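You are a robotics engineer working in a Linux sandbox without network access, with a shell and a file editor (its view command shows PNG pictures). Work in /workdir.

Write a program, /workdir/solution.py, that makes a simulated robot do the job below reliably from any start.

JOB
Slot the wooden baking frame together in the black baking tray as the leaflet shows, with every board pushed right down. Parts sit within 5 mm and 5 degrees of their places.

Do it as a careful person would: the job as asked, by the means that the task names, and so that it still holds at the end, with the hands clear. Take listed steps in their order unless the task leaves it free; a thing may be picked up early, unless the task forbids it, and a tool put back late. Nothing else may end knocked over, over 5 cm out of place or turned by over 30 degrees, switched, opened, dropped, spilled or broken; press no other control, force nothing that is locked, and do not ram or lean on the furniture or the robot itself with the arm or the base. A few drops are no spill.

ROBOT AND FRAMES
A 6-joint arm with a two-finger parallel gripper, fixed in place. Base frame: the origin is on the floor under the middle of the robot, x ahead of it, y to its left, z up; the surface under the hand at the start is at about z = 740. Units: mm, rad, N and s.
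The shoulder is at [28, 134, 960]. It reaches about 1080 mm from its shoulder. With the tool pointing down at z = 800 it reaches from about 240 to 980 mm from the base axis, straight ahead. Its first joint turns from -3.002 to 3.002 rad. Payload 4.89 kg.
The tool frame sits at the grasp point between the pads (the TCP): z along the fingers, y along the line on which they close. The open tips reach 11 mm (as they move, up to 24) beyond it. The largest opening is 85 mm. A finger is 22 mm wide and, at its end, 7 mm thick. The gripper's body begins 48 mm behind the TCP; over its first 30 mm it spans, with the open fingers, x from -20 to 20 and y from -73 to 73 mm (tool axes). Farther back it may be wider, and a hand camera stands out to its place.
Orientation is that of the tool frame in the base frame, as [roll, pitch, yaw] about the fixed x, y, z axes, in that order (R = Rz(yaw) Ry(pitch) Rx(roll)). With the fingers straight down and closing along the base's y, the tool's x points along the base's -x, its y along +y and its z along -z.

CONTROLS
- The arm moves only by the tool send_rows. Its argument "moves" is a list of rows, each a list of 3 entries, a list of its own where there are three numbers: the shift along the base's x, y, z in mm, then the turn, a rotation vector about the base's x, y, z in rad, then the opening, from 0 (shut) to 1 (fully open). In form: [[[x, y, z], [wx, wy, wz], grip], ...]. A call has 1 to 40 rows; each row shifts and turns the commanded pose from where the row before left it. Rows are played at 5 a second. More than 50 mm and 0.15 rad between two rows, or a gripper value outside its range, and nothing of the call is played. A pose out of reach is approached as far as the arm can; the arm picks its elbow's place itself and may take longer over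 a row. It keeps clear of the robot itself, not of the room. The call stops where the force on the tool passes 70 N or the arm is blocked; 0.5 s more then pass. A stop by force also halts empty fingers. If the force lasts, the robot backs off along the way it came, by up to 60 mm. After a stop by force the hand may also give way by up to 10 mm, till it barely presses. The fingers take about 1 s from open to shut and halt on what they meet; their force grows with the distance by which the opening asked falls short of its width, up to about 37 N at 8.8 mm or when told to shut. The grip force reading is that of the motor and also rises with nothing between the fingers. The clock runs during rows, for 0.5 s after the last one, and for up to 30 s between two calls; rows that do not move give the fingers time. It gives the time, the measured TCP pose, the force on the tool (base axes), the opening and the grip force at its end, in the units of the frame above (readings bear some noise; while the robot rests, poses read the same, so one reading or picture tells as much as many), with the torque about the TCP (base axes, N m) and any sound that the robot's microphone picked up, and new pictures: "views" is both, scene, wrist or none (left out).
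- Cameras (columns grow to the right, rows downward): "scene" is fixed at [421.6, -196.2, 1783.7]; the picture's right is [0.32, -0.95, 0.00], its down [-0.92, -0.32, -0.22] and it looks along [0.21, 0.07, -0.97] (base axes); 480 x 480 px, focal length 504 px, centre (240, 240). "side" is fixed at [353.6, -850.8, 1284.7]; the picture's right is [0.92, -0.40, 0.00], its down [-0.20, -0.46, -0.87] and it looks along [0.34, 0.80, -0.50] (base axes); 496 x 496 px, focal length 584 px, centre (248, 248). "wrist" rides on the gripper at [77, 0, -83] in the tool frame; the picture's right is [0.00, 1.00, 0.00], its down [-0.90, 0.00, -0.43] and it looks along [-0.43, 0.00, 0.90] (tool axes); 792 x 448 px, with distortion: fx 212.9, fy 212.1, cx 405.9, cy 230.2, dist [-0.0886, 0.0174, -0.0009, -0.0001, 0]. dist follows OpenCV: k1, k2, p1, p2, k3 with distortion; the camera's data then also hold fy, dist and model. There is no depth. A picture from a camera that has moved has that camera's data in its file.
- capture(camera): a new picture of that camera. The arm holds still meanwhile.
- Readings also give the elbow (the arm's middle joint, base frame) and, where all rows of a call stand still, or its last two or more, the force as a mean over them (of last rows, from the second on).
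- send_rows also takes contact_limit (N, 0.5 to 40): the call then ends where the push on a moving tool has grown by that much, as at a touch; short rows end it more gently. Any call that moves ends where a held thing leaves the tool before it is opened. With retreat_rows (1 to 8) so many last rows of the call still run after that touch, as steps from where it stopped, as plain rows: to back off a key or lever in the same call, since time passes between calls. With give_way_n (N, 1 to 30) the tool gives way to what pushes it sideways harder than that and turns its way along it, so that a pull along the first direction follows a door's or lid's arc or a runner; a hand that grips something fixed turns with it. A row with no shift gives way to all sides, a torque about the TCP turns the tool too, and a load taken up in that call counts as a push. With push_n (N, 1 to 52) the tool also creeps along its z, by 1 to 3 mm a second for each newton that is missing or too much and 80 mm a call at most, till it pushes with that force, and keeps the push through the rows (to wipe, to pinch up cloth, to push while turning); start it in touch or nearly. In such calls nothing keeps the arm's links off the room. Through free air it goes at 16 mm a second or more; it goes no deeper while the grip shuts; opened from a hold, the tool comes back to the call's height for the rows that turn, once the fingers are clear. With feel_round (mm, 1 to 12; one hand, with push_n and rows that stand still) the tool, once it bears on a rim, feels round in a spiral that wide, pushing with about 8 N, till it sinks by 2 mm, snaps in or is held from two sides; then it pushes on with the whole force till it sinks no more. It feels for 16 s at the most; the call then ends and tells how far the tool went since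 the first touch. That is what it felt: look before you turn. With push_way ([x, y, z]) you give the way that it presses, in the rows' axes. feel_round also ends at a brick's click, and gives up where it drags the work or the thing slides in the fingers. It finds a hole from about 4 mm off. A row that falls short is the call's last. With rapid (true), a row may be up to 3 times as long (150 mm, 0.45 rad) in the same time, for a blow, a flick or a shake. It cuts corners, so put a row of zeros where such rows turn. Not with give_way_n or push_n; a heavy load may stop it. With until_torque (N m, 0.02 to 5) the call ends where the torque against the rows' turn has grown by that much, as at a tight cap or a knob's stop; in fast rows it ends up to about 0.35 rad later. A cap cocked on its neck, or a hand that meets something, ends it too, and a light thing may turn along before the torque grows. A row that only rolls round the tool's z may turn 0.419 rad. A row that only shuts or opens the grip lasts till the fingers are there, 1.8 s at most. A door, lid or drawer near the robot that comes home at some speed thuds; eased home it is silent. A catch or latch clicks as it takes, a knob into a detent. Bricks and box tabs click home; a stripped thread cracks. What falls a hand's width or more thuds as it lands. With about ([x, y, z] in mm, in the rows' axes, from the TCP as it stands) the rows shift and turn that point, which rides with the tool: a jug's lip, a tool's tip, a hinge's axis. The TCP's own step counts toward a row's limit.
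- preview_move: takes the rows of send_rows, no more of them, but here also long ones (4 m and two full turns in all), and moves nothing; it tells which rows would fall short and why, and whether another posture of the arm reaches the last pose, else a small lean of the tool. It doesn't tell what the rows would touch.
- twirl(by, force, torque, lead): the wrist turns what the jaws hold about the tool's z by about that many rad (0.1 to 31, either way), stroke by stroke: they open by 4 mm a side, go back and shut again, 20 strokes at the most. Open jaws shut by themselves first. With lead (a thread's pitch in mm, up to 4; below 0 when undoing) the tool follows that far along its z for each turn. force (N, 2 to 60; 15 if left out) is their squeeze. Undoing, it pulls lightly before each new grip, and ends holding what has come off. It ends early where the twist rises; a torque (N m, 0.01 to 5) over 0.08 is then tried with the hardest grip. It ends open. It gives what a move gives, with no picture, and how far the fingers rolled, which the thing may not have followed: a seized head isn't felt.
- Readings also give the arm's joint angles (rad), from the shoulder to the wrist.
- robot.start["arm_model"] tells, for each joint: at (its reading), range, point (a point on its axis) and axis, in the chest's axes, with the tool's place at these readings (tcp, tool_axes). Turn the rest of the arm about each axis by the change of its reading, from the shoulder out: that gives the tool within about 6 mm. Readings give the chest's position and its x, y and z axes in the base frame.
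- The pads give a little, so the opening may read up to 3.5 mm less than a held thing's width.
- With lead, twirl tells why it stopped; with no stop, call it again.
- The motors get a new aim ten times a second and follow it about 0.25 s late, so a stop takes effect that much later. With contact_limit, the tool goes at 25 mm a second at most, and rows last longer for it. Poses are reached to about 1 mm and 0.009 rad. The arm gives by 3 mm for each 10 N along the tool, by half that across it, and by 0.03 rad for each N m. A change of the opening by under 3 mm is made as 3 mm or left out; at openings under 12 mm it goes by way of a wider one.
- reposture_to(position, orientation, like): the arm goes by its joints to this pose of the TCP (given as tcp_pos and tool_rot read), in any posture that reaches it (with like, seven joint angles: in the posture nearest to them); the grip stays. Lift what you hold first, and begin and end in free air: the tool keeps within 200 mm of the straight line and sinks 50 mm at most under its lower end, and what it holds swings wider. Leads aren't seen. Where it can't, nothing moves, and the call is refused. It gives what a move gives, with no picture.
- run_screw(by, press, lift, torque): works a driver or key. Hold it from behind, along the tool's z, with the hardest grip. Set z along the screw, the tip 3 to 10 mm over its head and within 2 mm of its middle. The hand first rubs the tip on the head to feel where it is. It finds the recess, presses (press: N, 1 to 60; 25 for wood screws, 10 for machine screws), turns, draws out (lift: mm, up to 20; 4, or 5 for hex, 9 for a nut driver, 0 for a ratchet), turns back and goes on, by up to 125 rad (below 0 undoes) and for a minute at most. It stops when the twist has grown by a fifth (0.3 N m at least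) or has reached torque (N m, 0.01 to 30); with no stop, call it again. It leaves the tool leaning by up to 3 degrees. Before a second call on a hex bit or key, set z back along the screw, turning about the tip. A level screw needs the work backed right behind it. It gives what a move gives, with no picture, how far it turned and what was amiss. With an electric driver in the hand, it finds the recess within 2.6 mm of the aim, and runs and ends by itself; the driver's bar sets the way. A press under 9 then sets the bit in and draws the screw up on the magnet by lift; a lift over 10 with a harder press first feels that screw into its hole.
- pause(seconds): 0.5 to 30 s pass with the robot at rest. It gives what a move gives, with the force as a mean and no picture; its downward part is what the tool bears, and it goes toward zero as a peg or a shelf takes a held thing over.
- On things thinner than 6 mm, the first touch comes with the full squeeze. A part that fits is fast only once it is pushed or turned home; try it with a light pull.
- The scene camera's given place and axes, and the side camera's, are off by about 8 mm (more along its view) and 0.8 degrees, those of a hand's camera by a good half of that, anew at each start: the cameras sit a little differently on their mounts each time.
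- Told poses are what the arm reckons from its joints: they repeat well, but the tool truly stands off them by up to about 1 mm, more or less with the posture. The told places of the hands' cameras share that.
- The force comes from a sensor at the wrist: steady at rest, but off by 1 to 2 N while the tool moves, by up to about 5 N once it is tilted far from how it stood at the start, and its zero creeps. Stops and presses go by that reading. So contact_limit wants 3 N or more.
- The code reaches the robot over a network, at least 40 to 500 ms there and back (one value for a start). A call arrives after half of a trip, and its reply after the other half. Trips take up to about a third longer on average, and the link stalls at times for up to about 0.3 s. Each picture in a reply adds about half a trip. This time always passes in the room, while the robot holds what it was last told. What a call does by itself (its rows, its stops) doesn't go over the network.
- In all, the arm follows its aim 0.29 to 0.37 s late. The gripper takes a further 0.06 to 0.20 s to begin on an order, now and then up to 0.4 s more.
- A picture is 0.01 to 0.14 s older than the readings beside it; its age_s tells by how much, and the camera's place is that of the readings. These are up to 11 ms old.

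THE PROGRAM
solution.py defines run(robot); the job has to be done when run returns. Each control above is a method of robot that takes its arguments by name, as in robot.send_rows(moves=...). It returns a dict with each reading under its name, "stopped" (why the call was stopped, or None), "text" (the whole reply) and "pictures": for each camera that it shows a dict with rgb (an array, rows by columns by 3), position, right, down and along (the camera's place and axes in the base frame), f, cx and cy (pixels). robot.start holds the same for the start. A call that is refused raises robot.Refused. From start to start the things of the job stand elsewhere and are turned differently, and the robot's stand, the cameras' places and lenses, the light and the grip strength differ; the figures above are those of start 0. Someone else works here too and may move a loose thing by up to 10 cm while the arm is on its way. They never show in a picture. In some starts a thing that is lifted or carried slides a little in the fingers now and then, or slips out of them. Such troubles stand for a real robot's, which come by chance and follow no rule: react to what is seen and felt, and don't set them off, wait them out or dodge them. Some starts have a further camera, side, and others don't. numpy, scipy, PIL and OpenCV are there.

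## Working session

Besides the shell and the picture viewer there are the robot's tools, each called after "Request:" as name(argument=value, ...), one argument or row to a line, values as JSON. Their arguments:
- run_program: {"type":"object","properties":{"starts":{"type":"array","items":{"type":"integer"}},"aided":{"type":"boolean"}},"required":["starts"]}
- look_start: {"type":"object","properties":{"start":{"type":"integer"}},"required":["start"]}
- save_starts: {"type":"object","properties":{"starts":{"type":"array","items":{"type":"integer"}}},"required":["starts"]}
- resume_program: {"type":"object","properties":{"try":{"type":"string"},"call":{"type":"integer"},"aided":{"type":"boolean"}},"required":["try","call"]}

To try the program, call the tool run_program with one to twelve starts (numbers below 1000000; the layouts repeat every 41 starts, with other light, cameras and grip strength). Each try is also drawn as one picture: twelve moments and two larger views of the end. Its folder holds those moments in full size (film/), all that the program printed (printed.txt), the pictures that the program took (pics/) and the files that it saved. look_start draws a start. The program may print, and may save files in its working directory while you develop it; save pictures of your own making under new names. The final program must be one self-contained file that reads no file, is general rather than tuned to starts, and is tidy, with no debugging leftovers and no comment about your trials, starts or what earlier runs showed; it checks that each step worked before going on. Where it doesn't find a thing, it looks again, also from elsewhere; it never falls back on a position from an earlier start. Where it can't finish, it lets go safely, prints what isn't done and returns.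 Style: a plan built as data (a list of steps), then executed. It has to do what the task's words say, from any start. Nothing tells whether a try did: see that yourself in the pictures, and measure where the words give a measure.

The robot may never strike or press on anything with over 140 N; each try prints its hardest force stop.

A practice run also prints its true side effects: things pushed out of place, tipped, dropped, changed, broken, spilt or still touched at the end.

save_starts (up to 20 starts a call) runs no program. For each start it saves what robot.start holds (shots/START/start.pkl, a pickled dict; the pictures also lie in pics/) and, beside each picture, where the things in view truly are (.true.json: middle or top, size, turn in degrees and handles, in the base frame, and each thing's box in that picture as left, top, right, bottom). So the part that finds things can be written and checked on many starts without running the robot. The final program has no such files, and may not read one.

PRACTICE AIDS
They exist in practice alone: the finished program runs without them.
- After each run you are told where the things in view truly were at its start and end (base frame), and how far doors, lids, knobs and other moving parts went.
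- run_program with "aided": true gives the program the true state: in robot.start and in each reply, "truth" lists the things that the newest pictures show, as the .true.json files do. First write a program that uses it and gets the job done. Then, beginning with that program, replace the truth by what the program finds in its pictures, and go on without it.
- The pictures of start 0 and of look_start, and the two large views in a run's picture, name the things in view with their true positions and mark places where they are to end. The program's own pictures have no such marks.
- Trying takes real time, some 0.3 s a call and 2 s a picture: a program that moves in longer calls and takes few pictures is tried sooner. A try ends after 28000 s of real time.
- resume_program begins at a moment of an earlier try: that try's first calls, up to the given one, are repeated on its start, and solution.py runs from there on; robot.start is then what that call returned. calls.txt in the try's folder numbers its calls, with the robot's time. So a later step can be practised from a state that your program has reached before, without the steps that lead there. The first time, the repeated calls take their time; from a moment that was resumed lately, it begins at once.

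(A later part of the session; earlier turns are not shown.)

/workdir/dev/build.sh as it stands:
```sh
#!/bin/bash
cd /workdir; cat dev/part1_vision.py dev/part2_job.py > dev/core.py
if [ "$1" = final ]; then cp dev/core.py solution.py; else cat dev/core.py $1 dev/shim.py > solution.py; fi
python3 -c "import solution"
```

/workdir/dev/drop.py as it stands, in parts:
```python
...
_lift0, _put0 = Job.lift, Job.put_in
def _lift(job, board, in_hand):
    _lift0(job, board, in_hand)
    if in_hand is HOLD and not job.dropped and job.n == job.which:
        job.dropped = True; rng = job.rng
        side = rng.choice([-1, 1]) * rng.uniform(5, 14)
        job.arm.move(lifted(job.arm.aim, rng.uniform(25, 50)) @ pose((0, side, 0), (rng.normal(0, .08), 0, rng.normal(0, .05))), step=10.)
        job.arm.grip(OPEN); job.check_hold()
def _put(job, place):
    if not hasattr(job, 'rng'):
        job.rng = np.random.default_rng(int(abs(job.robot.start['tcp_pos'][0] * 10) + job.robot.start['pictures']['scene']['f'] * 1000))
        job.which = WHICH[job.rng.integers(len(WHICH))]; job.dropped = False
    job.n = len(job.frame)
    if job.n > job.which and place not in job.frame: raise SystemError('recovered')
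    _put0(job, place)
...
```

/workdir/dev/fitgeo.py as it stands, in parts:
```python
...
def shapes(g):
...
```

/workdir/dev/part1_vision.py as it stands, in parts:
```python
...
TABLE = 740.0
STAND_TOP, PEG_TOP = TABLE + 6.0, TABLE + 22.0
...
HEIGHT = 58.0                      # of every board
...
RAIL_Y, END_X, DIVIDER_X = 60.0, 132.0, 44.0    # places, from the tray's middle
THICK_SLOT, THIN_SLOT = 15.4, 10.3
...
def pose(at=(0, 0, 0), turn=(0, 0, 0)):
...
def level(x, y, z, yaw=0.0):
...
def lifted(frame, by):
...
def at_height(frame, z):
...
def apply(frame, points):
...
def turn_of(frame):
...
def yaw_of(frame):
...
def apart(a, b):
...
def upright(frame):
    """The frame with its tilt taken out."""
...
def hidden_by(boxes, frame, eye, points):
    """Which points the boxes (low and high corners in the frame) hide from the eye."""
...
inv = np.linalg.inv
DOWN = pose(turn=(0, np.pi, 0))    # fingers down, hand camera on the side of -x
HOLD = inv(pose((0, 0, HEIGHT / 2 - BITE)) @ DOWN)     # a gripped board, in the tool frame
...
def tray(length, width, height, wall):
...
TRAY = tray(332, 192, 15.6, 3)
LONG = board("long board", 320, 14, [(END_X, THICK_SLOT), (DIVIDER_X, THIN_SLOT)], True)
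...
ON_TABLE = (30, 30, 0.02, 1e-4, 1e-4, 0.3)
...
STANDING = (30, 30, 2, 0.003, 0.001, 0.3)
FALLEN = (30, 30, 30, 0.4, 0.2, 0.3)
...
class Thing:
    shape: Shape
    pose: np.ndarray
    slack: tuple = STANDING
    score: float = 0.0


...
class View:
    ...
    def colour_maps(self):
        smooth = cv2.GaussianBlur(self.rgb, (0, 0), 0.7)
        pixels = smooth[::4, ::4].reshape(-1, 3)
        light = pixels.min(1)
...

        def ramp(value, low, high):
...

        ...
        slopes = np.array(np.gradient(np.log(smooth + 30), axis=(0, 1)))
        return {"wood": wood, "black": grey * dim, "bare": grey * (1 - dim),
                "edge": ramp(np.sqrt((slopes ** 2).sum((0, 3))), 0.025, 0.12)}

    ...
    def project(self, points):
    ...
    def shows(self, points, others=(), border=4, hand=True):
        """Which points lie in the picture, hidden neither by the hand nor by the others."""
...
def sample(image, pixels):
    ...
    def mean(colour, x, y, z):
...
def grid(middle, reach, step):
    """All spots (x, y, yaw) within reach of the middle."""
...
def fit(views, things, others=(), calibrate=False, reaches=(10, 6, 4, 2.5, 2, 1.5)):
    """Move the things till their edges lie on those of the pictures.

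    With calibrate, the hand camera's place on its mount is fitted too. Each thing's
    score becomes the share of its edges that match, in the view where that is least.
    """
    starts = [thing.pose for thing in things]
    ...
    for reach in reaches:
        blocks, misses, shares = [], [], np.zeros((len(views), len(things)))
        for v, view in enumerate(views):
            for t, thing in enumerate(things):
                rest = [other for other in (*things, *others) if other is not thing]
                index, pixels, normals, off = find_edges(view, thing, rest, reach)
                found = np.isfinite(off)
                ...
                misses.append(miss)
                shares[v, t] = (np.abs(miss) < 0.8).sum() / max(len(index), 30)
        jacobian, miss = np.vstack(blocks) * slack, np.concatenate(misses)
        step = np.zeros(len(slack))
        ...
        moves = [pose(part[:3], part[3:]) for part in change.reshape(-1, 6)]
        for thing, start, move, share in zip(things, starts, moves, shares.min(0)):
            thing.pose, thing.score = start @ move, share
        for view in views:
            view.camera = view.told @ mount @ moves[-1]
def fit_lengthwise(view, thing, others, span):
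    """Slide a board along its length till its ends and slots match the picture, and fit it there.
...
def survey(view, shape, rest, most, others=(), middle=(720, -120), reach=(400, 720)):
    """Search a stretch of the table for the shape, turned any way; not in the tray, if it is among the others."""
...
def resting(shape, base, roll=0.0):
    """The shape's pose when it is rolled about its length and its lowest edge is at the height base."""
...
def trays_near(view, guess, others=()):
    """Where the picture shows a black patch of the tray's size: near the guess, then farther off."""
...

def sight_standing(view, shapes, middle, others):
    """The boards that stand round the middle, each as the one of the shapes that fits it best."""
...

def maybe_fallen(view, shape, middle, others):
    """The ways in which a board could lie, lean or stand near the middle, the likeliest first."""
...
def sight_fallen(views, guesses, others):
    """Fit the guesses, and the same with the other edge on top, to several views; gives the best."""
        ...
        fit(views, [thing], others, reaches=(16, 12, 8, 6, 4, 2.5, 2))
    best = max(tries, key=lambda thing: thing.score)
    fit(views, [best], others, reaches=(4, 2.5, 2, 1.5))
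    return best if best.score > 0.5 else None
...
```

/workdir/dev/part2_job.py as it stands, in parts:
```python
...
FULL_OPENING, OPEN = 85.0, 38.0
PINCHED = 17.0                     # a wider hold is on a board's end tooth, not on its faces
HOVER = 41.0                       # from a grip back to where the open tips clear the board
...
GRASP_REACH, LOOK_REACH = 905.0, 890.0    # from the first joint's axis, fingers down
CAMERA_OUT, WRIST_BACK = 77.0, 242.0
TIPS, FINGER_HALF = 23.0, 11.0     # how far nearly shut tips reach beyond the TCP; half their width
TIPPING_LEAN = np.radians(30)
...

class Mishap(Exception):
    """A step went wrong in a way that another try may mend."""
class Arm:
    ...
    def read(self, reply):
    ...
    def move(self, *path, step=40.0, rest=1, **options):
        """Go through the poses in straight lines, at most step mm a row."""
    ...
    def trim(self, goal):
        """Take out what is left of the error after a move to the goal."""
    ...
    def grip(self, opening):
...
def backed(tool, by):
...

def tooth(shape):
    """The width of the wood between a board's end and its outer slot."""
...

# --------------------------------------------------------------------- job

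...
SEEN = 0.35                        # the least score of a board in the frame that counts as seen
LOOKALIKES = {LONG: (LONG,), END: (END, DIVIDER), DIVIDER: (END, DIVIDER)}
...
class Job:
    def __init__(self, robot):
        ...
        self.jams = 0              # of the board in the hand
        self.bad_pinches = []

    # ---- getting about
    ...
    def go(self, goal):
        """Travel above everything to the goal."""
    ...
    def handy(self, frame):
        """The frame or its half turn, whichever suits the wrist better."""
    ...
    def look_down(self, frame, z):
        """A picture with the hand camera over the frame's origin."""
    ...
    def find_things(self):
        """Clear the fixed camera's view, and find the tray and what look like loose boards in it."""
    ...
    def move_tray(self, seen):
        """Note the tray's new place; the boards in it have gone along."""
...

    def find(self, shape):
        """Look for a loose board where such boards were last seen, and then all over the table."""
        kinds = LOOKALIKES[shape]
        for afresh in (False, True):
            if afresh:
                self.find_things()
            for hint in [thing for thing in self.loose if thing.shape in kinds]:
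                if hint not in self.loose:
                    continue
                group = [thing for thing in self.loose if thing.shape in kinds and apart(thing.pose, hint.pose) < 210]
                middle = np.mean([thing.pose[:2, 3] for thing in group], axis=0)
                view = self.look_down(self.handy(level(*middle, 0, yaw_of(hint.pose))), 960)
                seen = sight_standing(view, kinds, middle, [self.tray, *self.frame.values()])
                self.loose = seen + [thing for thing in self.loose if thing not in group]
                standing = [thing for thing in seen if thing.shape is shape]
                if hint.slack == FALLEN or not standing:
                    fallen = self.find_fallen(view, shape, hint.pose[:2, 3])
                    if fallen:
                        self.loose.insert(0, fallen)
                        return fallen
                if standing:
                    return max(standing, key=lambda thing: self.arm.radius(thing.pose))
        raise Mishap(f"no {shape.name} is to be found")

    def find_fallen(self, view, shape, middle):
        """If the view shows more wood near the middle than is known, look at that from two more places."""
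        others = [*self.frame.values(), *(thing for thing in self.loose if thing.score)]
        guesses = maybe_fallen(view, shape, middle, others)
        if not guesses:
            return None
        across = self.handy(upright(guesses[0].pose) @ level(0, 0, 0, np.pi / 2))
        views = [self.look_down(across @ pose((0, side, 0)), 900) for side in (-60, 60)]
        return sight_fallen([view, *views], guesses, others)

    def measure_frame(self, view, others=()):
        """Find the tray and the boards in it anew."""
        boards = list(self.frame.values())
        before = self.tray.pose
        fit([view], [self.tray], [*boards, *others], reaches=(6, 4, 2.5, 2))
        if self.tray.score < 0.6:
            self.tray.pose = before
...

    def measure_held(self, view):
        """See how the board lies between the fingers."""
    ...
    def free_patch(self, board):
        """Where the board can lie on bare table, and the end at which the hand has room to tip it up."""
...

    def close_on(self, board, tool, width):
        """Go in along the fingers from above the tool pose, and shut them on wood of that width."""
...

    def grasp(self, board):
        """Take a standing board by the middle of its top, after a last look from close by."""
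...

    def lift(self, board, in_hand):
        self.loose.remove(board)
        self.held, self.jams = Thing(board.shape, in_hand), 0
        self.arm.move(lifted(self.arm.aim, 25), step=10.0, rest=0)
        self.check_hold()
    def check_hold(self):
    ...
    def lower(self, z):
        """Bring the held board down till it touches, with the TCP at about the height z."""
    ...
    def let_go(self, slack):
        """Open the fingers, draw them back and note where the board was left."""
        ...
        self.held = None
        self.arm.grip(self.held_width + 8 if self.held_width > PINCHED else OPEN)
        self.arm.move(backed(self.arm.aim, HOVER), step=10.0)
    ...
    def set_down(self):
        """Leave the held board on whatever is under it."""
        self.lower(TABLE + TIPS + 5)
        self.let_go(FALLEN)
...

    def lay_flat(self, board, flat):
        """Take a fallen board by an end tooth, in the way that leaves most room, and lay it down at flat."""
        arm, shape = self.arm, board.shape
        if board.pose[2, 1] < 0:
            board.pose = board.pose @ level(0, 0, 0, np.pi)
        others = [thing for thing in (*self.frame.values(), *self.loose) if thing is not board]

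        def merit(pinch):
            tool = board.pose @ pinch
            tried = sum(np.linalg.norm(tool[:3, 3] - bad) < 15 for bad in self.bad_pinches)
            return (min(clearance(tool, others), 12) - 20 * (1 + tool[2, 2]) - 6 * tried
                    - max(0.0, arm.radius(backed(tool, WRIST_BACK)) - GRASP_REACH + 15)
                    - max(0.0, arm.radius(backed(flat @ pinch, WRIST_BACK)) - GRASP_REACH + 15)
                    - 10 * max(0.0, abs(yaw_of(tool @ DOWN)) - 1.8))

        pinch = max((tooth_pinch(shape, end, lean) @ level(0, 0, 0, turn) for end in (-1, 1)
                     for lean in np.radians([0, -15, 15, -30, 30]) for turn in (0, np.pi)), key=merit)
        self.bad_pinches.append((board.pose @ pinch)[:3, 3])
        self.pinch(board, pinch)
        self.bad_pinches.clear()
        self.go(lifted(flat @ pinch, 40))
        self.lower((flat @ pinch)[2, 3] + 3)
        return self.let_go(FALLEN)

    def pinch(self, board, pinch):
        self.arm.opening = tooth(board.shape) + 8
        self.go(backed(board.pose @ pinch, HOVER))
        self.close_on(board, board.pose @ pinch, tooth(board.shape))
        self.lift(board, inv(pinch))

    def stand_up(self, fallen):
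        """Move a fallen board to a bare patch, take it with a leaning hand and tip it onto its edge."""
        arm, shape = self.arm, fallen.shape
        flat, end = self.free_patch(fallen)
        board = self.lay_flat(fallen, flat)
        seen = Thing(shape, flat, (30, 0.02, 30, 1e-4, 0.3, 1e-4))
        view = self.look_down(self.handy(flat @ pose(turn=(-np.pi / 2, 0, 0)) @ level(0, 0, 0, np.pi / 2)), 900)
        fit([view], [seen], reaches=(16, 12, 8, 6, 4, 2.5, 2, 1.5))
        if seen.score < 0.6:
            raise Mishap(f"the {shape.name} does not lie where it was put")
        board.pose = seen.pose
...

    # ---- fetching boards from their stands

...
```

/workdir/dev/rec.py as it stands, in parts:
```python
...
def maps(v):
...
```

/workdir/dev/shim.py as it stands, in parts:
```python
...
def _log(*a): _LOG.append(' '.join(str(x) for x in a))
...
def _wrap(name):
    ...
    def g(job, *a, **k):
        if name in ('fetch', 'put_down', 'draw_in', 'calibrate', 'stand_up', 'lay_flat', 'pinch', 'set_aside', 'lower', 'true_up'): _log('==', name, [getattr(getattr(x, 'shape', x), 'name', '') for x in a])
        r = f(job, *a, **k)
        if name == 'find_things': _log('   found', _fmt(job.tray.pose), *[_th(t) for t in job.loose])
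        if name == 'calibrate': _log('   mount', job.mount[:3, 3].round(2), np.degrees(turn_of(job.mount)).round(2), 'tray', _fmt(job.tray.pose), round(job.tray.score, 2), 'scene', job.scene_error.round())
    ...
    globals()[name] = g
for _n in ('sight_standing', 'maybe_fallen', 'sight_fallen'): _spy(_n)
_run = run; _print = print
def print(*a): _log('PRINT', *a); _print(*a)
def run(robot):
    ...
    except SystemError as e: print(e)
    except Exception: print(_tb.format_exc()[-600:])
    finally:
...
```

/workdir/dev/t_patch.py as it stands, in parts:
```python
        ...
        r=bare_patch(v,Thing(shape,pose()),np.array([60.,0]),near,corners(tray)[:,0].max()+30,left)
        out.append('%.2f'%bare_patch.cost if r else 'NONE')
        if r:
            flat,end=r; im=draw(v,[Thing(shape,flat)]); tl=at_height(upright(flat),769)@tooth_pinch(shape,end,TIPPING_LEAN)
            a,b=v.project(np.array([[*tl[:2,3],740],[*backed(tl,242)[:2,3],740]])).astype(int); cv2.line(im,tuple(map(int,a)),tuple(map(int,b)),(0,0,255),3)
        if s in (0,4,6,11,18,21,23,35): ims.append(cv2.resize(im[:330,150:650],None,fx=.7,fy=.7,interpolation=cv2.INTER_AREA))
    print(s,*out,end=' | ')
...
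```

View /workdir/dev/t.png

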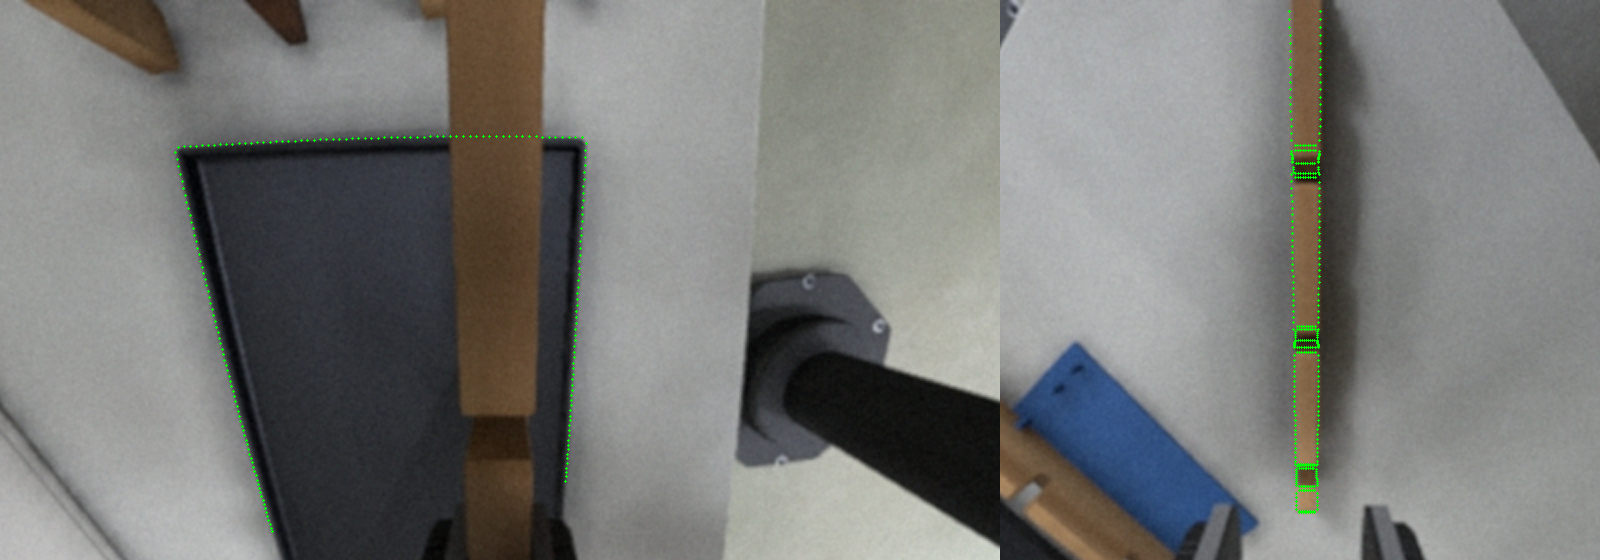

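```bash
cd /workdir; cp dev/part1_vision.py dev/part1_v018.bak; cp dev/part2_job.py dev/part2_v018.bak; python3 - <<'E'
def rep(a,b,n=1):
    global s
    assert s.count(a)==n,(a,s.count(a)); s=s.replace(a,b)
def between(a,b,new):
    global s
    i=s.index(a); j=s.index(b,i); s=s[:i]+new+s[j:]
p='dev/part1_vision.py'; s=open(p).read()
rep('''    score: float = 0.0
''','''    score: float = 0.0             # 0 till the hand camera has measured it
    matches: int = 0
''')
rep('''"bare": grey * (1 - dim),
''','''"bare": grey * (1 - dim), "blue": 1 - wood - grey,
''')
rep('''    score becomes the share of its edges that match, in the view where that is least.
''','''    score becomes the share of its edges that match, in the view where that is least;
    its matches count them in all views.
''')
rep('''        blocks, misses, shares = [], [], np.zeros((len(views), len(things)))
''','''        blocks, misses = [], []
        hits, sought = np.zeros((2, len(things), len(views)))
''')
rep('''                shares[v, t] = (np.abs(miss) < 0.8).sum() / max(len(index), 30)
''','''                hits[t, v], sought[t, v] = (np.abs(miss) < 0.8).sum(), max(len(index), 30)
''')
rep('''        for thing, start, move, share in zip(things, starts, moves, shares.min(0)):
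            thing.pose, thing.score = start @ move, share
''','''        for t, thing in enumerate(things):
            thing.pose, thing.score, thing.matches = starts[t] @ moves[t], min(hits[t] / sought[t]), hits[t].sum()
''')
between("def sight_standing(","def maybe_fallen(",'''def footing(view, board, others):
    """The height of what an upright board stands on: the blue plate of a stand, or the table."""
    beside = grid((0, 0, 0), (30, 20, 0), (5, 4, 1))
    beside = apply(at_height(board.pose, STAND_TOP), beside[np.abs(beside[:, 1]) > 10])
    beside = beside[view.shows(beside, [board, *others])]
    plate = sample(view.maps["blue"], view.project(beside)[None]).mean() if len(beside) else 1
    return STAND_TOP if plate > 0.2 else TABLE


def sight_standing(view, shapes, middle, others):
    """The boards that stand round the middle, each as the one of the shapes that fits it best."""
    rough = [thing for thing in survey(view, shapes[0], resting(shapes[0], STAND_TOP), 5, others, middle, (200, 200))
             if thing.score > 0.3]
    found = []
    for thing in rough:
        rest = [*others, *(other for other in rough if other is not thing)]
        tries = [Thing(shape, at_height(thing.pose, footing(view, thing, rest) + HEIGHT / 2)) for shape in shapes]
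        for board in tries:
            fit([view], [board], rest, reaches=(8, 4, 2.5))
            fit_lengthwise(view, board, rest, 20)
        found.append(max(tries, key=lambda board: board.score))
    return [board for board in found if board.score > 0.6]


def sight_again(view, boards, others):
    """Those of the boards that still stand about where they were."""
    for board in boards:
        fit([view], [board], [*others, *(other for other in boards if other is not board)], reaches=(4, 2.5, 2))
    return [board for board in boards if board.score > 0.3]


''')
rep('''    best = max(tries, key=lambda thing: thing.score)
    fit(views, [best]''','''    best = max(tries, key=lambda thing: thing.score * thing.matches)
    fit(views, [best]''')
open(p,'w').write(s)

p='dev/part2_job.py'; s=open(p).read()
between("TIPS, FINGER_HALF","class Mishap",'''FINGER_HALF = 11.0
THIN_TIP = 7.0                     # so far from its end a finger is thin enough for a slot
TIPPING_LEAN = np.radians(30)
PARK = level(300, 250, 1030) @ DOWN


''')
between("def tooth(shape)","# --------------------------------------------------------------------- job",'''def tips(opening):
    """How far the finger tips reach beyond the TCP."""
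    return np.sqrt(57.2 ** 2 - (opening / 2 - 5) ** 2) - 33


def hand(opening):
    """Points all over the hand and its camera, in the tool frame."""
    finger = [(11, 7, 0), (11, 16, 8), (11, 18, 22), (20, 25, 34), (20, 35, 45), (20, 35, 58)]
    points = [(i * x, side * (opening / 2 + j * y), tips(opening) - back) for x, y, back in finger
              for i in (-1, -0.5, 0, 0.5, 1) for j in (0, 0.5, 1) for side in (-1, 1)]
    points += grid((0, 0, -64), (20, 70, 16), (10, 10, 16)).tolist()
    return np.array(points + grid((70, 0, -65), (30, 30, 0), (10, 10, 1)).tolist())


def clearance(tool, opening, things):
    """How far the hand stays from the things while it comes in to the tool pose."""
    points = np.vstack([apply(backed(tool, by), hand(opening)) for by in (0, HOVER / 2, HOVER)])
    return min(((np.abs(apply(inv(thing.pose), points)) - thing.shape.half).max(1).min() for thing in things),
               default=np.inf)


@dataclass(frozen=True, eq=False)
class Pinch:
    """A way to take a lying board from its +y side."""
    tool: np.ndarray               # in the board's frame
    width: float
    opening: float

    def turned(self):
        return Pinch(self.tool @ level(0, 0, 0, np.pi), self.width, self.opening)


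def tooth_pinch(shape, end, lean):
    """On the tooth between one end and the outer slot, leaning towards the board's top edge and the camera."""
    up = 1 if shape is LONG else -1
    tooth = shape.half[0] - (END_X if shape is LONG else RAIL_Y) - THICK_SLOT / 2
    sin, cos = np.sin(lean), np.cos(lean)
    depth = min(2 * shape.half[1] - 1.5 - FINGER_HALF * abs(sin), THIN_TIP * (1 - 0.85 * abs(sin)))
    from_root = (FINGER_HALF + 3 + depth * max(0.0, -up * sin)) / cos
    at_tips = np.eye(4)
    at_tips[:3, :3] = np.column_stack([(0, -sin, cos), (-1, 0, 0), (0, -cos, -sin)])
    at_tips[:3, 3] = end * (shape.half[0] - tooth / 2), shape.half[1] - depth, up * from_root
    return Pinch(backed(at_tips, tips(tooth)), tooth, tooth + 8)


def span_pinch(shape, lean):
    """Across the board's middle, from its top edge to its bottom edge."""
    at_tips = pose((0, shape.half[1] - min(2 * shape.half[1] - 2, 10), 0), (np.pi / 2 + lean, 0, 0))
    return Pinch(backed(at_tips, tips(HEIGHT)), HEIGHT, HEIGHT + 14)


def bare_patch(view, board, axis, near, far, left):
    """The best place in the view to lay the board and tip it up, as its pose and the end to take.

    The table is known to reach from x = near onwards and up to y = left, and the leaflet
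    stands beyond x = far; axis is the arm's first joint.
    """
    shape, length = board.shape, board.shape.half[0]
    cells = grid((near + 150, left - 100, TABLE), (520, 680, 0), (4, 4, 1))
    x, y, _ = cells.T.reshape(3, 261, -1)
    itself = np.array([[-shape.half - 16, shape.half + 16]])
    shown = 1.0 - hidden_by(itself, board.pose, view.camera[:3, 3], view.beyond(cells)).reshape(x.shape)

    def from_above(image):
        """The map over the cells; under the board it is taken to be as round about it."""
        seen = sample(image, view.project(cells).reshape(*x.shape, 2)) * shown
        guessed = cv2.GaussianBlur(seen, (0, 0), 6) / cv2.GaussianBlur(shown + 1e-6, (0, 0), 6)
        return np.maximum(seen + (1 - shown) * guessed, (x > far) & (y < left))

    rough = from_above(1 - cv2.erode(view.maps["bare"] * (1 - view.maps["edge"]), np.ones((3, 3))))
    wooden = from_above(view.maps["wood"])
    taken = np.where((x < near - 16) | (y > left + 40), wooden, from_above(1 - view.maps["bare"]))
    spots = grid((near + 180, left - 100, 0), (160, 320, 0), (16, 16, 1))

    def share(image, points):
        return sample(image, (points[None, :, 1::-1] + spots[:, None, 1::-1] - cells[0, 1::-1]) / 4).mean(1)

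    def radius(point):
        return np.linalg.norm(spots[:, :2] + point[:2] - axis, axis=1)

    best, least = None, 1.5
    for yaw in np.arange(0, 2 * np.pi, np.pi / 12):
        flat = level(0, 0, 0, yaw) @ resting(shape, TABLE, np.pi / 2)
        bed = apply(flat, grid((0, 0, 0), (0.6 * length, 0, 40), (8, 1, 8)))
        margin = apply(flat, grid((0, 0, 0), (length + 16, 0, 48), (8, 1, 8)))
        for end in (-1, 1):
            tool = level(0, 0, 0, yaw) @ tooth_pinch(shape, end, TIPPING_LEAN).tool
            wrist = backed(tool, WRIST_BACK)[:3, 3]
            outward = (spots[:, :2] + wrist[:2] - axis) @ tool[:2, 2] / radius(wrist)
            close = apply(flat, grid((end * (length - 10), 0, -10), (56, 0, 96), (8, 1, 8)))
            wide = apply(flat, grid((end * (length - 10), 0, -60), (80, 0, 224), (16, 1, 16)))
            beside = np.maximum(spots[:, 1] + wrist[1] - left - 220, 0)
            cost = (20 * (share(rough, bed) + share(taken, margin) + share(wooden, wide))
                    + share(rough, margin) + 3 * share(taken, close) + 0.3 * share(taken, wide)
                    + 0.2 * np.abs(outward + 0.15) + radius(wrist) / 5000 + (beside / 120) ** 2)
            cost[(spots[:, 0] + bed[:, 0].min() < near - 16) | (radius(np.zeros(2)) > 880)
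                 | (radius(wrist) > 870 - 100 * np.maximum(-outward, 0)) | (radius(tool[:3, 3]) > 880)
                 | ((outward > 0.3) & (spots[:, 0] + wrist[0] > near - 60))] = np.inf
            if cost.min() < least:
                best, least = (pose(spots[cost.argmin()]) @ flat, end), cost.min()
    return best


''')
between("    def find(self, shape):","    def measure_held(",'''    def find(self, shape):
        """Look for a loose board where such boards were last seen, and then all over the table."""
        for afresh in (False, True):
            if afresh:
                self.find_things()
            for hint in [thing for thing in self.loose if thing.shape in LOOKALIKES[shape]]:
                board = self.find_near(hint, shape) if hint in self.loose else None
                if board:
                    return board
        raise Mishap(f"no {shape.name} is to be found")

    def find_near(self, hint, shape):
        """Measure the boards round the hint, and choose the one of that shape to take next, if any."""
        kinds, others = LOOKALIKES[shape], [self.tray, *self.frame.values()]
        group = [thing for thing in self.loose if thing.shape in kinds and apart(thing.pose, hint.pose) < 210]
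        middle = np.mean([thing.pose[:2, 3] for thing in group], axis=0)
        view = self.look_down(self.handy(level(*middle, 0, yaw_of(hint.pose))), 960)
        lying = [thing for thing in group if thing.slack == FALLEN]
        seen = sight_again(view, [thing for thing in group if thing.score and thing not in lying], others) if lying else []
        seen = seen or sight_standing(view, kinds, middle, others)
        self.loose = seen + [thing for thing in self.loose if thing not in group]
        standing = [thing for thing in seen if thing.shape is shape]
        fallen = self.find_fallen(view, shape, (lying or [hint])[0].pose[:2, 3]) if lying or not standing else None
        if not fallen:
            return max(standing, key=lambda thing: self.arm.radius(thing.pose), default=None)
        self.loose.insert(0, fallen)
        in_the_way = [thing for thing in standing if apart(thing.pose, fallen.pose) < 80
                      and clearance(thing.pose @ inv(HOLD), OPEN, [fallen]) > 2 + 20 * len(self.bad_grips) % 40]
        return (in_the_way or [fallen])[0]

    def find_fallen(self, view, shape, middle):
        """If the view shows more wood near the middle than is known, look at that from two more places."""
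        others = [*self.frame.values(), *(thing for thing in self.loose if thing.score)]
        guesses = maybe_fallen(view, shape, middle, others)
        if not guesses:
            return None
        across = self.handy(upright(guesses[0].pose) @ level(0, 0, 0, np.pi / 2))
        views = [self.look_down(across @ pose((0, side, 0)), 900) for side in (-60, 60)]
        return sight_fallen([view, *views], guesses, others)

    def measure_frame(self, view, others=()):
        """Find the tray and the boards in it anew."""
        boards = list(self.frame.values())
        tries = [Thing(TRAY, self.tray.pose, ON_TABLE) for _ in range(2)]
        for seen, reaches in zip(tries, ((2.5, 2, 2), (6, 4, 2.5, 2))):
            fit([view], [seen], [*boards, *others], reaches=reaches)
        seen = tries[bool(tries[1].score > tries[0].score + 0.05)]
        if seen.score > 0.6:
            self.tray = seen
        else:
            for seen in trays_near(view, self.tray.pose, others):
                fit([view], [seen], others)
                if seen.score > 0.55:
                    self.move_tray(seen)
                    break
            else:
                self.tray.score = 0
                raise Mishap("the tray is not where it was")
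        if boards:
            known = [board.pose for board in boards]
            fit([view], boards, [self.tray, *others], reaches=(6, 4, 2.5, 2, 1.5))
            for board, before in zip(boards, known):
                if board.score < SEEN:
                    board.pose = before

''')
rep("> 2 + 20 * len(self.bad_grips) % 40]","> 2 and not self.tried(thing.pose @ inv(HOLD))]")
between("    def close_on(self","    def grasp(self",'''    def tried(self, tool):
        """How often the fingers have failed to get a hold there."""
        return sum(np.linalg.norm(tool[:3, 3] - bad[:3, 3]) < 12 and np.linalg.norm(turn_of(inv(tool) @ bad)) < 0.2
                   for bad in self.bad_grips)

    def close_on(self, board, tool, width):
        """Go in along the fingers from above the tool pose, and shut them on wood of that width."""
        arm, name = self.arm, board.shape.name
        self.bad_grips.append(tool)
        arm.move(backed(tool, HOVER), step=10.0, contact_limit=10)
        arm.trim(backed(tool, HOVER))
        arm.move(tool, step=5.0, contact_limit=6)
        if np.linalg.norm(arm.pose[:3, 3] - tool[:3, 3]) > 3.5:
            arm.move(backed(tool, HOVER), step=10.0)
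            raise Mishap(f"the fingers met something above the {name}")
        opening = arm.opening
        arm.grip(0)
        if abs(arm.width - width) > 2.5:
            arm.grip(opening)
            arm.move(backed(tool, HOVER), step=10.0)
            raise Mishap(f"the fingers did not close on the {name}")
        self.held_width, self.bad_grips = arm.width, []

''')
rep("        self.bad_pinches = []\n","        self.bad_grips = []        # tool poses at which the fingers got no hold\n")
rep('''    def lift(self, board, in_hand):
''','''    def lift(self, board, in_hand, by=25):
''')
rep("lifted(self.arm.aim, 25), step=10.0, rest=0)","lifted(self.arm.aim, by), step=10.0, rest=0)")
rep("self.lower(TABLE + TIPS + 5)","self.lower(TABLE + tips(0) + 5)")
rep("self.held_width + 8 if self.held_width > PINCHED else OPEN","self.held_width + 8 if self.held_width > PINCHED else OPEN")
between("    def lay_flat(self","    # ---- fetching boards",'''    def lay_flat(self, board, flat):
        """Take a fallen board in the way that leaves most room, and lay it down at flat."""
        arm, shape = self.arm, board.shape
        if board.pose[2, 1] < 0:
            board.pose = board.pose @ level(0, 0, 0, np.pi)
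        others = [thing for thing in (self.tray, *self.frame.values(), *self.loose) if thing is not board]
        ground = board.pose[2, 3] - np.abs(board.pose[2, :3]) @ shape.half

        def merit(pinch):
            tool = board.pose @ pinch.tool
            room = clearance(tool, pinch.opening, [thing for thing in others if thing.pose[2, 3] > ground])
            overreach = sum(max(0.0, arm.radius(backed(at, WRIST_BACK)) - GRASP_REACH + 15)
                            for at in (tool, flat @ pinch.tool))
            return (min(room, 12) + 10 * min(room - 2, 0) - 20 * (1 + tool[2, 2]) - overreach
                    + 5 * min(apply(tool, hand(pinch.opening))[:, 2].min() - ground, 0)
                    + (pinch.width == HEIGHT) * (16 if shape is LONG else 2) - 8 * self.tried(tool)
                    - 10 * max(0.0, abs(yaw_of(tool @ DOWN)) - 1.8))

        pinches = [tooth_pinch(shape, end, lean) for end in (-1, 1) for lean in np.radians(range(-45, 46, 15))]
        pinches += [span_pinch(shape, lean) for lean in np.radians([-15, 0, 15])]
        pinch = max(pinches + [pinch.turned() for pinch in pinches], key=merit)
        self.take_by(pinch, board, 25)
        self.go(lifted(flat @ pinch.tool, 40))
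        self.lower((flat @ pinch.tool)[2, 3] + 3)
        return self.let_go(FALLEN)

    def take_by(self, pinch, board, rise):
        tool = board.pose @ pinch.tool
        self.arm.opening = pinch.opening
        self.go(lifted(backed(tool, HOVER), 30))
        self.close_on(board, tool, pinch.width)
        self.lift(board, inv(pinch.tool), rise)

    def stand_up(self, fallen):
        """Move a fallen board to a bare patch, take it with a leaning hand and tip it onto its edge."""
        arm, shape = self.arm, fallen.shape
        flat, end = self.free_patch(fallen)
        board = self.lay_flat(fallen, flat)
        seen = Thing(shape, flat, (30, 0.02, 30, 1e-4, 0.3, 1e-4))
        view = self.look_down(self.handy(flat @ pose(turn=(-np.pi / 2, 0, 0)) @ level(0, 0, 0, np.pi / 2)), 900)
        fit([view], [seen], reaches=(16, 12, 8, 6, 4, 2.5, 2, 1.5))
        if seen.score < 0.6:
            raise Mishap(f"the {shape.name} does not lie where it was put")
        board.pose = seen.pose
        pinch = tooth_pinch(shape, end, TIPPING_LEAN)
        self.take_by(pinch, board, 5)
        foot = at_height(upright(board.pose), 0)
        arm.move(*(foot @ resting(shape, TABLE + 6, roll) @ pinch.tool for roll in np.radians(range(75, -1, -15))))
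        self.check_hold()
        self.lower((foot @ resting(shape, TABLE) @ pinch.tool)[2, 3] + 1)
        self.let_go(STANDING)

''')
open(p,'w').write(s)
p='dev/shim.py'; s=open(p).read()
s=s.replace("'pinch'","'take_by'").replace("('sight_standing', ","('sight_standing', 'sight_again', ")
rep("        r = f(job, *a, **k)\n","        if name == 'take_by': _log('   pinch w%.0f' % a[0].width, (a[1].pose @ a[0].tool)[:3, 3].round(1), (a[1].pose @ a[0].tool)[:3, 2].round(2))\n        r = f(job, *a, **k)\n")
open(p,'w').write(s)
p='dev/t_patch.py'; s=open(p).read()
rep("'%.2f'%bare_patch.cost if r","'%d,%d'%(r[0][1,3]-left,backed(at_height(upright(r[0]),769)@tooth_pinch(shape,r[1],TIPPING_LEAN).tool,242)[1,3]-left) if r")
rep("@tooth_pinch(shape,end,TIPPING_LEAN)\n","@tooth_pinch(shape,end,TIPPING_LEAN).tool\n")
rep("(0,4,6,11,18,21,23,35)","(0,4,9,16,20,25,33,36)")
open(p,'w').write(s)
E
dev/build.sh dev/drop.py; python3 dev/t_patch.py; python3 -c "
import sys; sys.path.insert(0,'dev')
from core import *
print(span_pinch(LONG,0).tool.round(2), tips(22), tips(58), tips(85))"
```

```text
0 92,-94 124,-121 | 1 76,-157 108,217 | 2 60,-126 108,-137 | 3 44,-189 -196,-400 | 4 108,-78 92,-112 | 5 92,-172 12,121 | 6 76,-157 -212,-7 | 7 44,-189 28,-205 | 8 -308,-494 92,201 | 9 76,-157 108,-137 | 10 60,-173 108,-137 | 11 60,-173 108,-137 | 12 60,187 76,185 | 13 60,-126 -180,-384 | 14 -20,39 -36,73 | 15 76,-157 76,-169 | 16 108,-78 124,-121 | 17 75,-157 59,-185 | 18 76,-157 76,185 | 19 44,-189 76,185 | 20 76,-157 108,-137 | 21 76,-157 76,-157 | 22 12,71 12,121 | 23 108,-125 44,153 | 24 92,-172 108,-137 | 25 107,-78 123,-109 | 26 76,-188 92,-153 | 27 92,-141 60,169 | 28 60,-126 124,-121 | 29 92,-94 124,-109 | 30 76,-157 92,201 | 31 76,-110 124,-121 | 32 108,-78 108,-137 | 33 108,-78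 124,-121 | 34 28,87 108,-137 | 35 76,-110 108,-125 | 36 108,-78 124,-109 | 37 76,-188 44,153 | 38 76,-110 123,-109 | 39 60,-173 76,185 | 1.6953768730163574
[[ 1.    0.    0.    0.  ]
 [ 0.    0.   -1.   15.92]
 [ 0.    1.    0.   -0.  ]
 [ 0.    0.    0.    1.  ]] 23.88444427081977 18.92147917769678 10.192476196671109
```

View /workdir/dev/t.png

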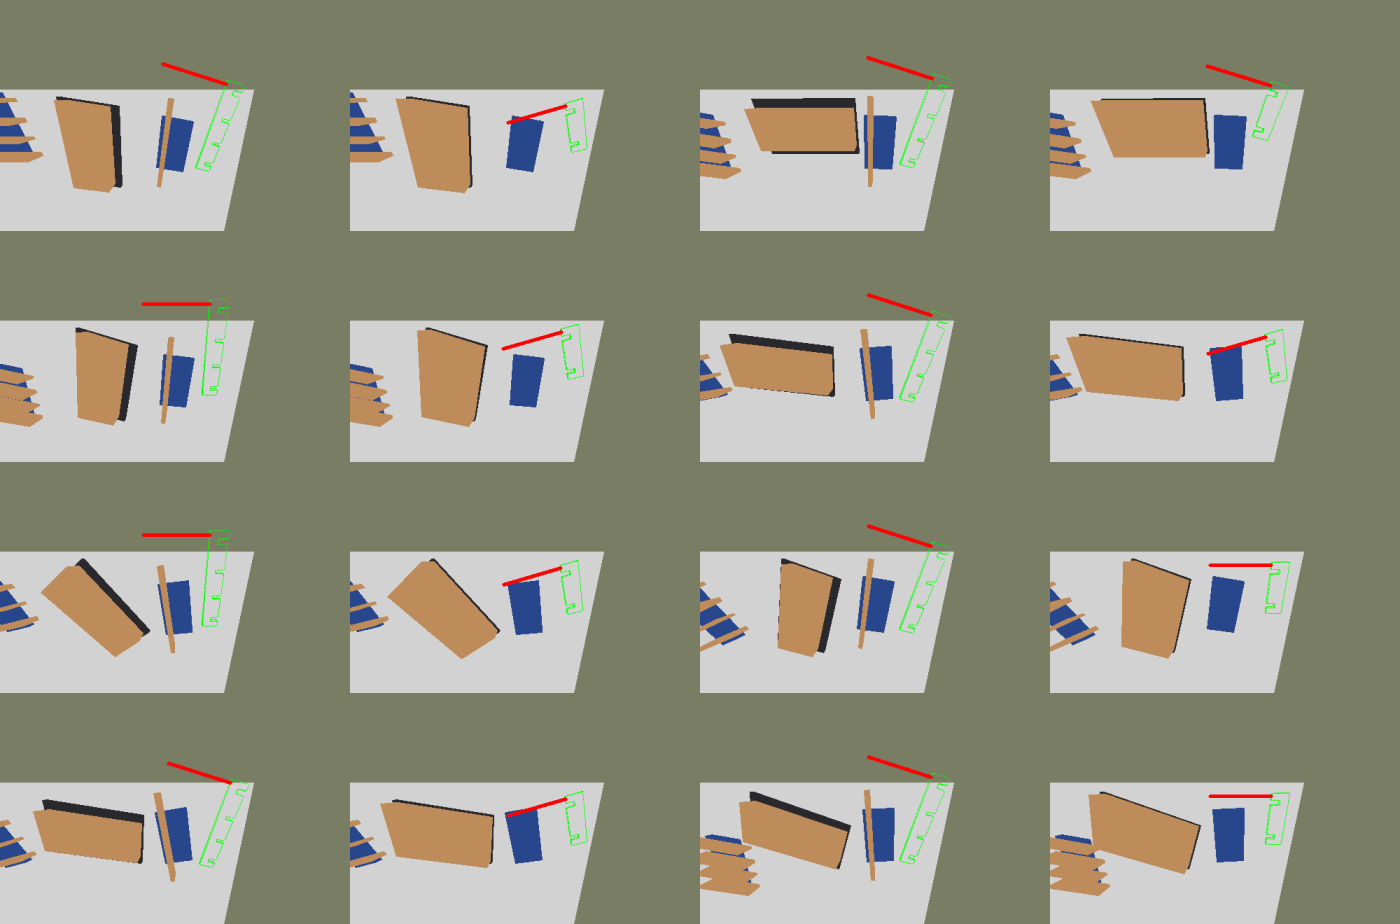

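```bash
cd /workdir; python3 - <<'E'
def rep(a,b,n=1):
    global s
    assert s.count(a)==n,(a,s.count(a)); s=s.replace(a,b)
p='dev/part2_job.py'; s=open(p).read()
rep("def span_pinch(shape, lean):","def span_pinch(shape):")
rep("(np.pi / 2 + lean, 0, 0))","(np.pi / 2, 0, 0))")
rep("        pinches += [span_pinch(shape, lean) for lean in np.radians([-15, 0, 15])]\n","        pinches.append(span_pinch(shape))\n")
open(p,'w').write(s)
E
cat > dev/rs <<'E'
#!/bin/bash
# rs run : short story of each start
for d in /workdir/runs/$1_start${2:-*}; do echo "--- $(basename $d)"; grep -E "TRUTH|PRINT|patch|pinch w|sight_fallen|sight_again|left the tool|stops so far" $d/log.txt | awk '/slipped|PRINT/{on=1} on' | grep -v "stops so far" | sed 's/^ *//; s/PRINT [^:]*: /! /; s/TRUTH //; s/dryin([^)]*) *//; s/bakin([^)]*) *//; s/ p-\?0\.[0-9]*//g; s/STOP in row.*/LEFT/' | cut -c1-130 | head -${3:-24}; done
E
chmod +x dev/rs; dev/build.sh dev/drop.py
```

```text
(no output)
```

Request:
run_program(
  starts=[24,25,27,29],
  aided=true,
)

```text
start 24: the program ran to its end; ended at 92 s after 46 calls; force stops 0; side effects: none; picture: runs/019_start24/film.png
truly, at the start (base frame, mm): black baking tray middle [732.0, -134.0, 748.0], turned 126.0 degrees; long board middle [802.0, 219.0, 775.0], turned -1.0 degrees; end board middle [739.0, -451.0, 775.0], turned -106.0 degrees; thin divider middle [678.0, -434.0, 775.0], turned -106.0 degrees; long board middle [801.0, 155.0, 775.0], turned -1.0 degrees; end board middle [862.0, -486.0, 775.0], turned -106.0 degrees; thin divider middle [801.0, -469.0, 775.0], turned -106.0 degrees
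truly, at the end (base frame, mm): black baking tray middle [732.0, -134.0, 748.0], turned 126.0 degrees; long board middle [818.0, 204.0, 775.0], turned 12.0 degrees; end board middle [739.0, -451.0, 775.0], turned -106.0 degrees; thin divider middle [678.0, -434.0, 775.0], turned -106.0 degrees; long board middle [683.0, -170.0, 773.0], turned -54.0 degrees; end board middle [862.0, -486.0, 775.0], turned -106.0 degrees; thin divider middle [801.0, -469.0, 775.0], turned -106.0 degrees; baking frame leaflet middle [1058.0, -91.0, 873.0], turned -91.0 degrees; drying stand middle [802.0, 187.0, 751.0], turned 0.0 degrees; drying stand middle [770.0, -460.0, 751.0], turned -106.0 degrees
stand the first long board in the tray: the long board has slipped out of the fingers
recovered

start 25: the program ran to its end; ended at 102 s after 36 calls; force stops 0; side effects: frame side0 is still touched; picture: runs/019_start25/film.png
truly, at the start (base frame, mm): black baking tray middle [813.0, -88.0, 748.0], turned 160.0 degrees; long board middle [794.0, 206.0, 775.0], turned -9.0 degrees; end board middle [794.0, -480.0, 775.0], turned -68.0 degrees; thin divider middle [735.0, -504.0, 775.0], turned -68.0 degrees; long board middle [784.0, 143.0, 775.0], turned -9.0 degrees; end board middle [912.0, -432.0, 775.0], turned -68.0 degrees; thin divider middle [853.0, -456.0, 775.0], turned -68.0 degrees; drying stand middle [789.0, 175.0, 751.0], turned -9.0 degrees
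truly, at the end (base frame, mm): black baking tray middle [813.0, -88.0, 748.0], turned 160.0 degrees; long board middle [790.0, 186.0, 769.0], turned -8.0 degrees; end board middle [794.0, -480.0, 775.0], turned -68.0 degrees; thin divider middle [735.0, -504.0, 775.0], turned -68.0 degrees; long board middle [784.0, 143.0, 775.0], turned -9.0 degrees; end board middle [912.0, -432.0, 775.0], turned -68.0 degrees; thin divider middle [853.0, -456.0, 775.0], turned -68.0 degrees; drying stand middle [789.0, 175.0, 751.0], turned -9.0 degrees
stand the first long board in the tray: the long board has slipped out of the fingers
~~~~~~~~~^^^^^^^
  File "solution.py", line 1310, in g
    r = f(job, *a, **k)
  File "solution.py", line 1060, in stand_up
    board = self.lay_flat(fallen, flat)
  File "solution.py", line 1310, in g
    r = f(job, *a, **k)
  File "solution.py", line 1044, in lay_flat
    self.take_by(pinch, board, 25)
    ~~~~~~~~~~~~^^^^^^^^^^^^^^^^^^
  File "solution.py", line 1310, in g
    r = f(job, *a, **k)
  File "solution.py", line 1054, in take_by
    self.lift(board, inv(pinch.tool), rise)
    ~~~~~~~~~^^^^^^^^^^^^^^^^^^^^^^^^^^^^^^
TypeError: _lift() takes 3 positional arguments but 4 were given

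start 27: the program ran to its end; ended at 106 s after 40 calls; force stops 0; side effects: frame side0 is still touched; picture: runs/019_start27/film.png
truly, at the start (base frame, mm): black baking tray middle [668.0, -32.0, 748.0], turned -15.0 degrees; long board middle [729.0, 246.0, 775.0], turned 5.0 degrees; end board middle [701.0, -324.0, 775.0], turned -86.0 degrees; thin divider middle [637.0, -328.0, 775.0], turned -86.0 degrees; long board middle [734.0, 182.0, 775.0], turned 5.0 degrees; end board middle [829.0, -315.0, 775.0], turned -86.0 degrees; thin divider middle [765.0, -319.0, 775.0], turned -86.0 degrees; drying stand middle [731.0, 214.0, 751.0], turned 5.0 degrees
truly, at the end (base frame, mm): black baking tray middle [668.0, -32.0, 748.0], turned -15.0 degrees; long board middle [726.0, 206.0, 772.0], turned 4.0 degrees; end board middle [701.0, -324.0, 775.0], turned -86.0 degrees; thin divider middle [637.0, -328.0, 775.0], turned -86.0 degrees; long board middle [734.0, 177.0, 776.0], turned 4.0 degrees; end board middle [829.0, -315.0, 775.0], turned -86.0 degrees; thin divider middle [765.0, -319.0, 775.0], turned -86.0 degrees; drying stand middle [731.0, 214.0, 751.0], turned 4.0 degrees; baking frame leaflet middle [991.0, -164.0, 873.0], turned -90.0 degrees
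stand the first long board in the tray: the long board has slipped out of the fingers
~~~~~~~~~^^^^^^^
  File "solution.py", line 1310, in g
    r = f(job, *a, **k)
  File "solution.py", line 1060, in stand_up
    board = self.lay_flat(fallen, flat)
  File "solution.py", line 1310, in g
    r = f(job, *a, **k)
  File "solution.py", line 1044, in lay_flat
    self.take_by(pinch, board, 25)
    ~~~~~~~~~~~~^^^^^^^^^^^^^^^^^^
  File "solution.py", line 1310, in g
    r = f(job, *a, **k)
  File "solution.py", line 1054, in take_by
    self.lift(board, inv(pinch.tool), rise)
    ~~~~~~~~~^^^^^^^^^^^^^^^^^^^^^^^^^^^^^^
TypeError: _lift() takes 3 positional arguments but 4 were given

start 29: the program ran to its end; ended at 133 s after 55 calls; force stops 0; side effects: frame side1 is still touched; picture: runs/019_start29/film.png
truly, at the start (base frame, mm): black baking tray middle [705.0, -224.0, 748.0], turned -98.0 degrees; long board middle [728.0, 84.0, 775.0], turned -6.0 degrees; end board middle [643.0, -520.0, 775.0], turned -91.0 degrees; thin divider middle [579.0, -519.0, 775.0], turned -91.0 degrees; long board middle [721.0, 20.0, 775.0], turned -6.0 degrees; end board middle [771.0, -522.0, 775.0], turned -91.0 degrees; thin divider middle [707.0, -521.0, 775.0], turned -91.0 degrees; drying stand middle [725.0, 52.0, 751.0], turned -6.0 degrees
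truly, at the end (base frame, mm): black baking tray middle [705.0, -224.0, 748.0], turned -98.0 degrees; long board middle [645.0, -216.0, 773.0], turned 82.0 degrees; end board middle [643.0, -520.0, 775.0], turned -91.0 degrees; thin divider middle [579.0, -519.0, 775.0], turned -91.0 degrees; long board middle [732.0, 26.0, 769.0], turned 10.0 degrees; end board middle [771.0, -522.0, 775.0], turned -91.0 degrees; thin divider middle [707.0, -521.0, 775.0], turned -91.0 degrees; drying stand middle [725.0, 54.0, 751.0], turned -4.0 degrees; baking frame leaflet middle [1050.0, -218.0, 873.0], turned -81.0 degrees
stand the second long board in the tray: the long board has slipped out of the fingers
~~~~~~~~~^^^^^^^
  File "solution.py", line 1310, in g
    r = f(job, *a, **k)
  File "solution.py", line 1060, in stand_up
    board = self.lay_flat(fallen, flat)
  File "solution.py", line 1310, in g
    r = f(job, *a, **k)
  File "solution.py", line 1044, in lay_flat
    self.take_by(pinch, board, 25)
    ~~~~~~~~~~~~^^^^^^^^^^^^^^^^^^
  File "solution.py", line 1310, in g
    r = f(job, *a, **k)
  File "solution.py", line 1054, in take_by
    self.lift(board, inv(pinch.tool), rise)
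    ~~~~~~~~~^^^^^^^^^^^^^^^^^^^^^^^^^^^^^^
TypeError: _lift() takes 3 positional arguments but 4 were given
```

```bash
cd /workdir; sed -i 's/def _lift(job, board, in_hand):/def _lift(job, board, in_hand, by=25):/; s/_lift0(job, board, in_hand)/_lift0(job, board, in_hand, by)/; s/if job.n > job.which and/if job.n > job.which | 1 and/; s/rng.uniform(25, 50)/rng.uniform(35, 75)/; s/rng.uniform(5, 14)/rng.uniform(3, 14)/' dev/drop.py; sed -i 's/format_exc()\[-600:\]/format_exc()[-250:]/; s/    except Exception: print(/    except Exception: _log(_tb.format_exc()); print(/' dev/shim.py; dev/build.sh dev/drop.py
```

```text
(no output)
```

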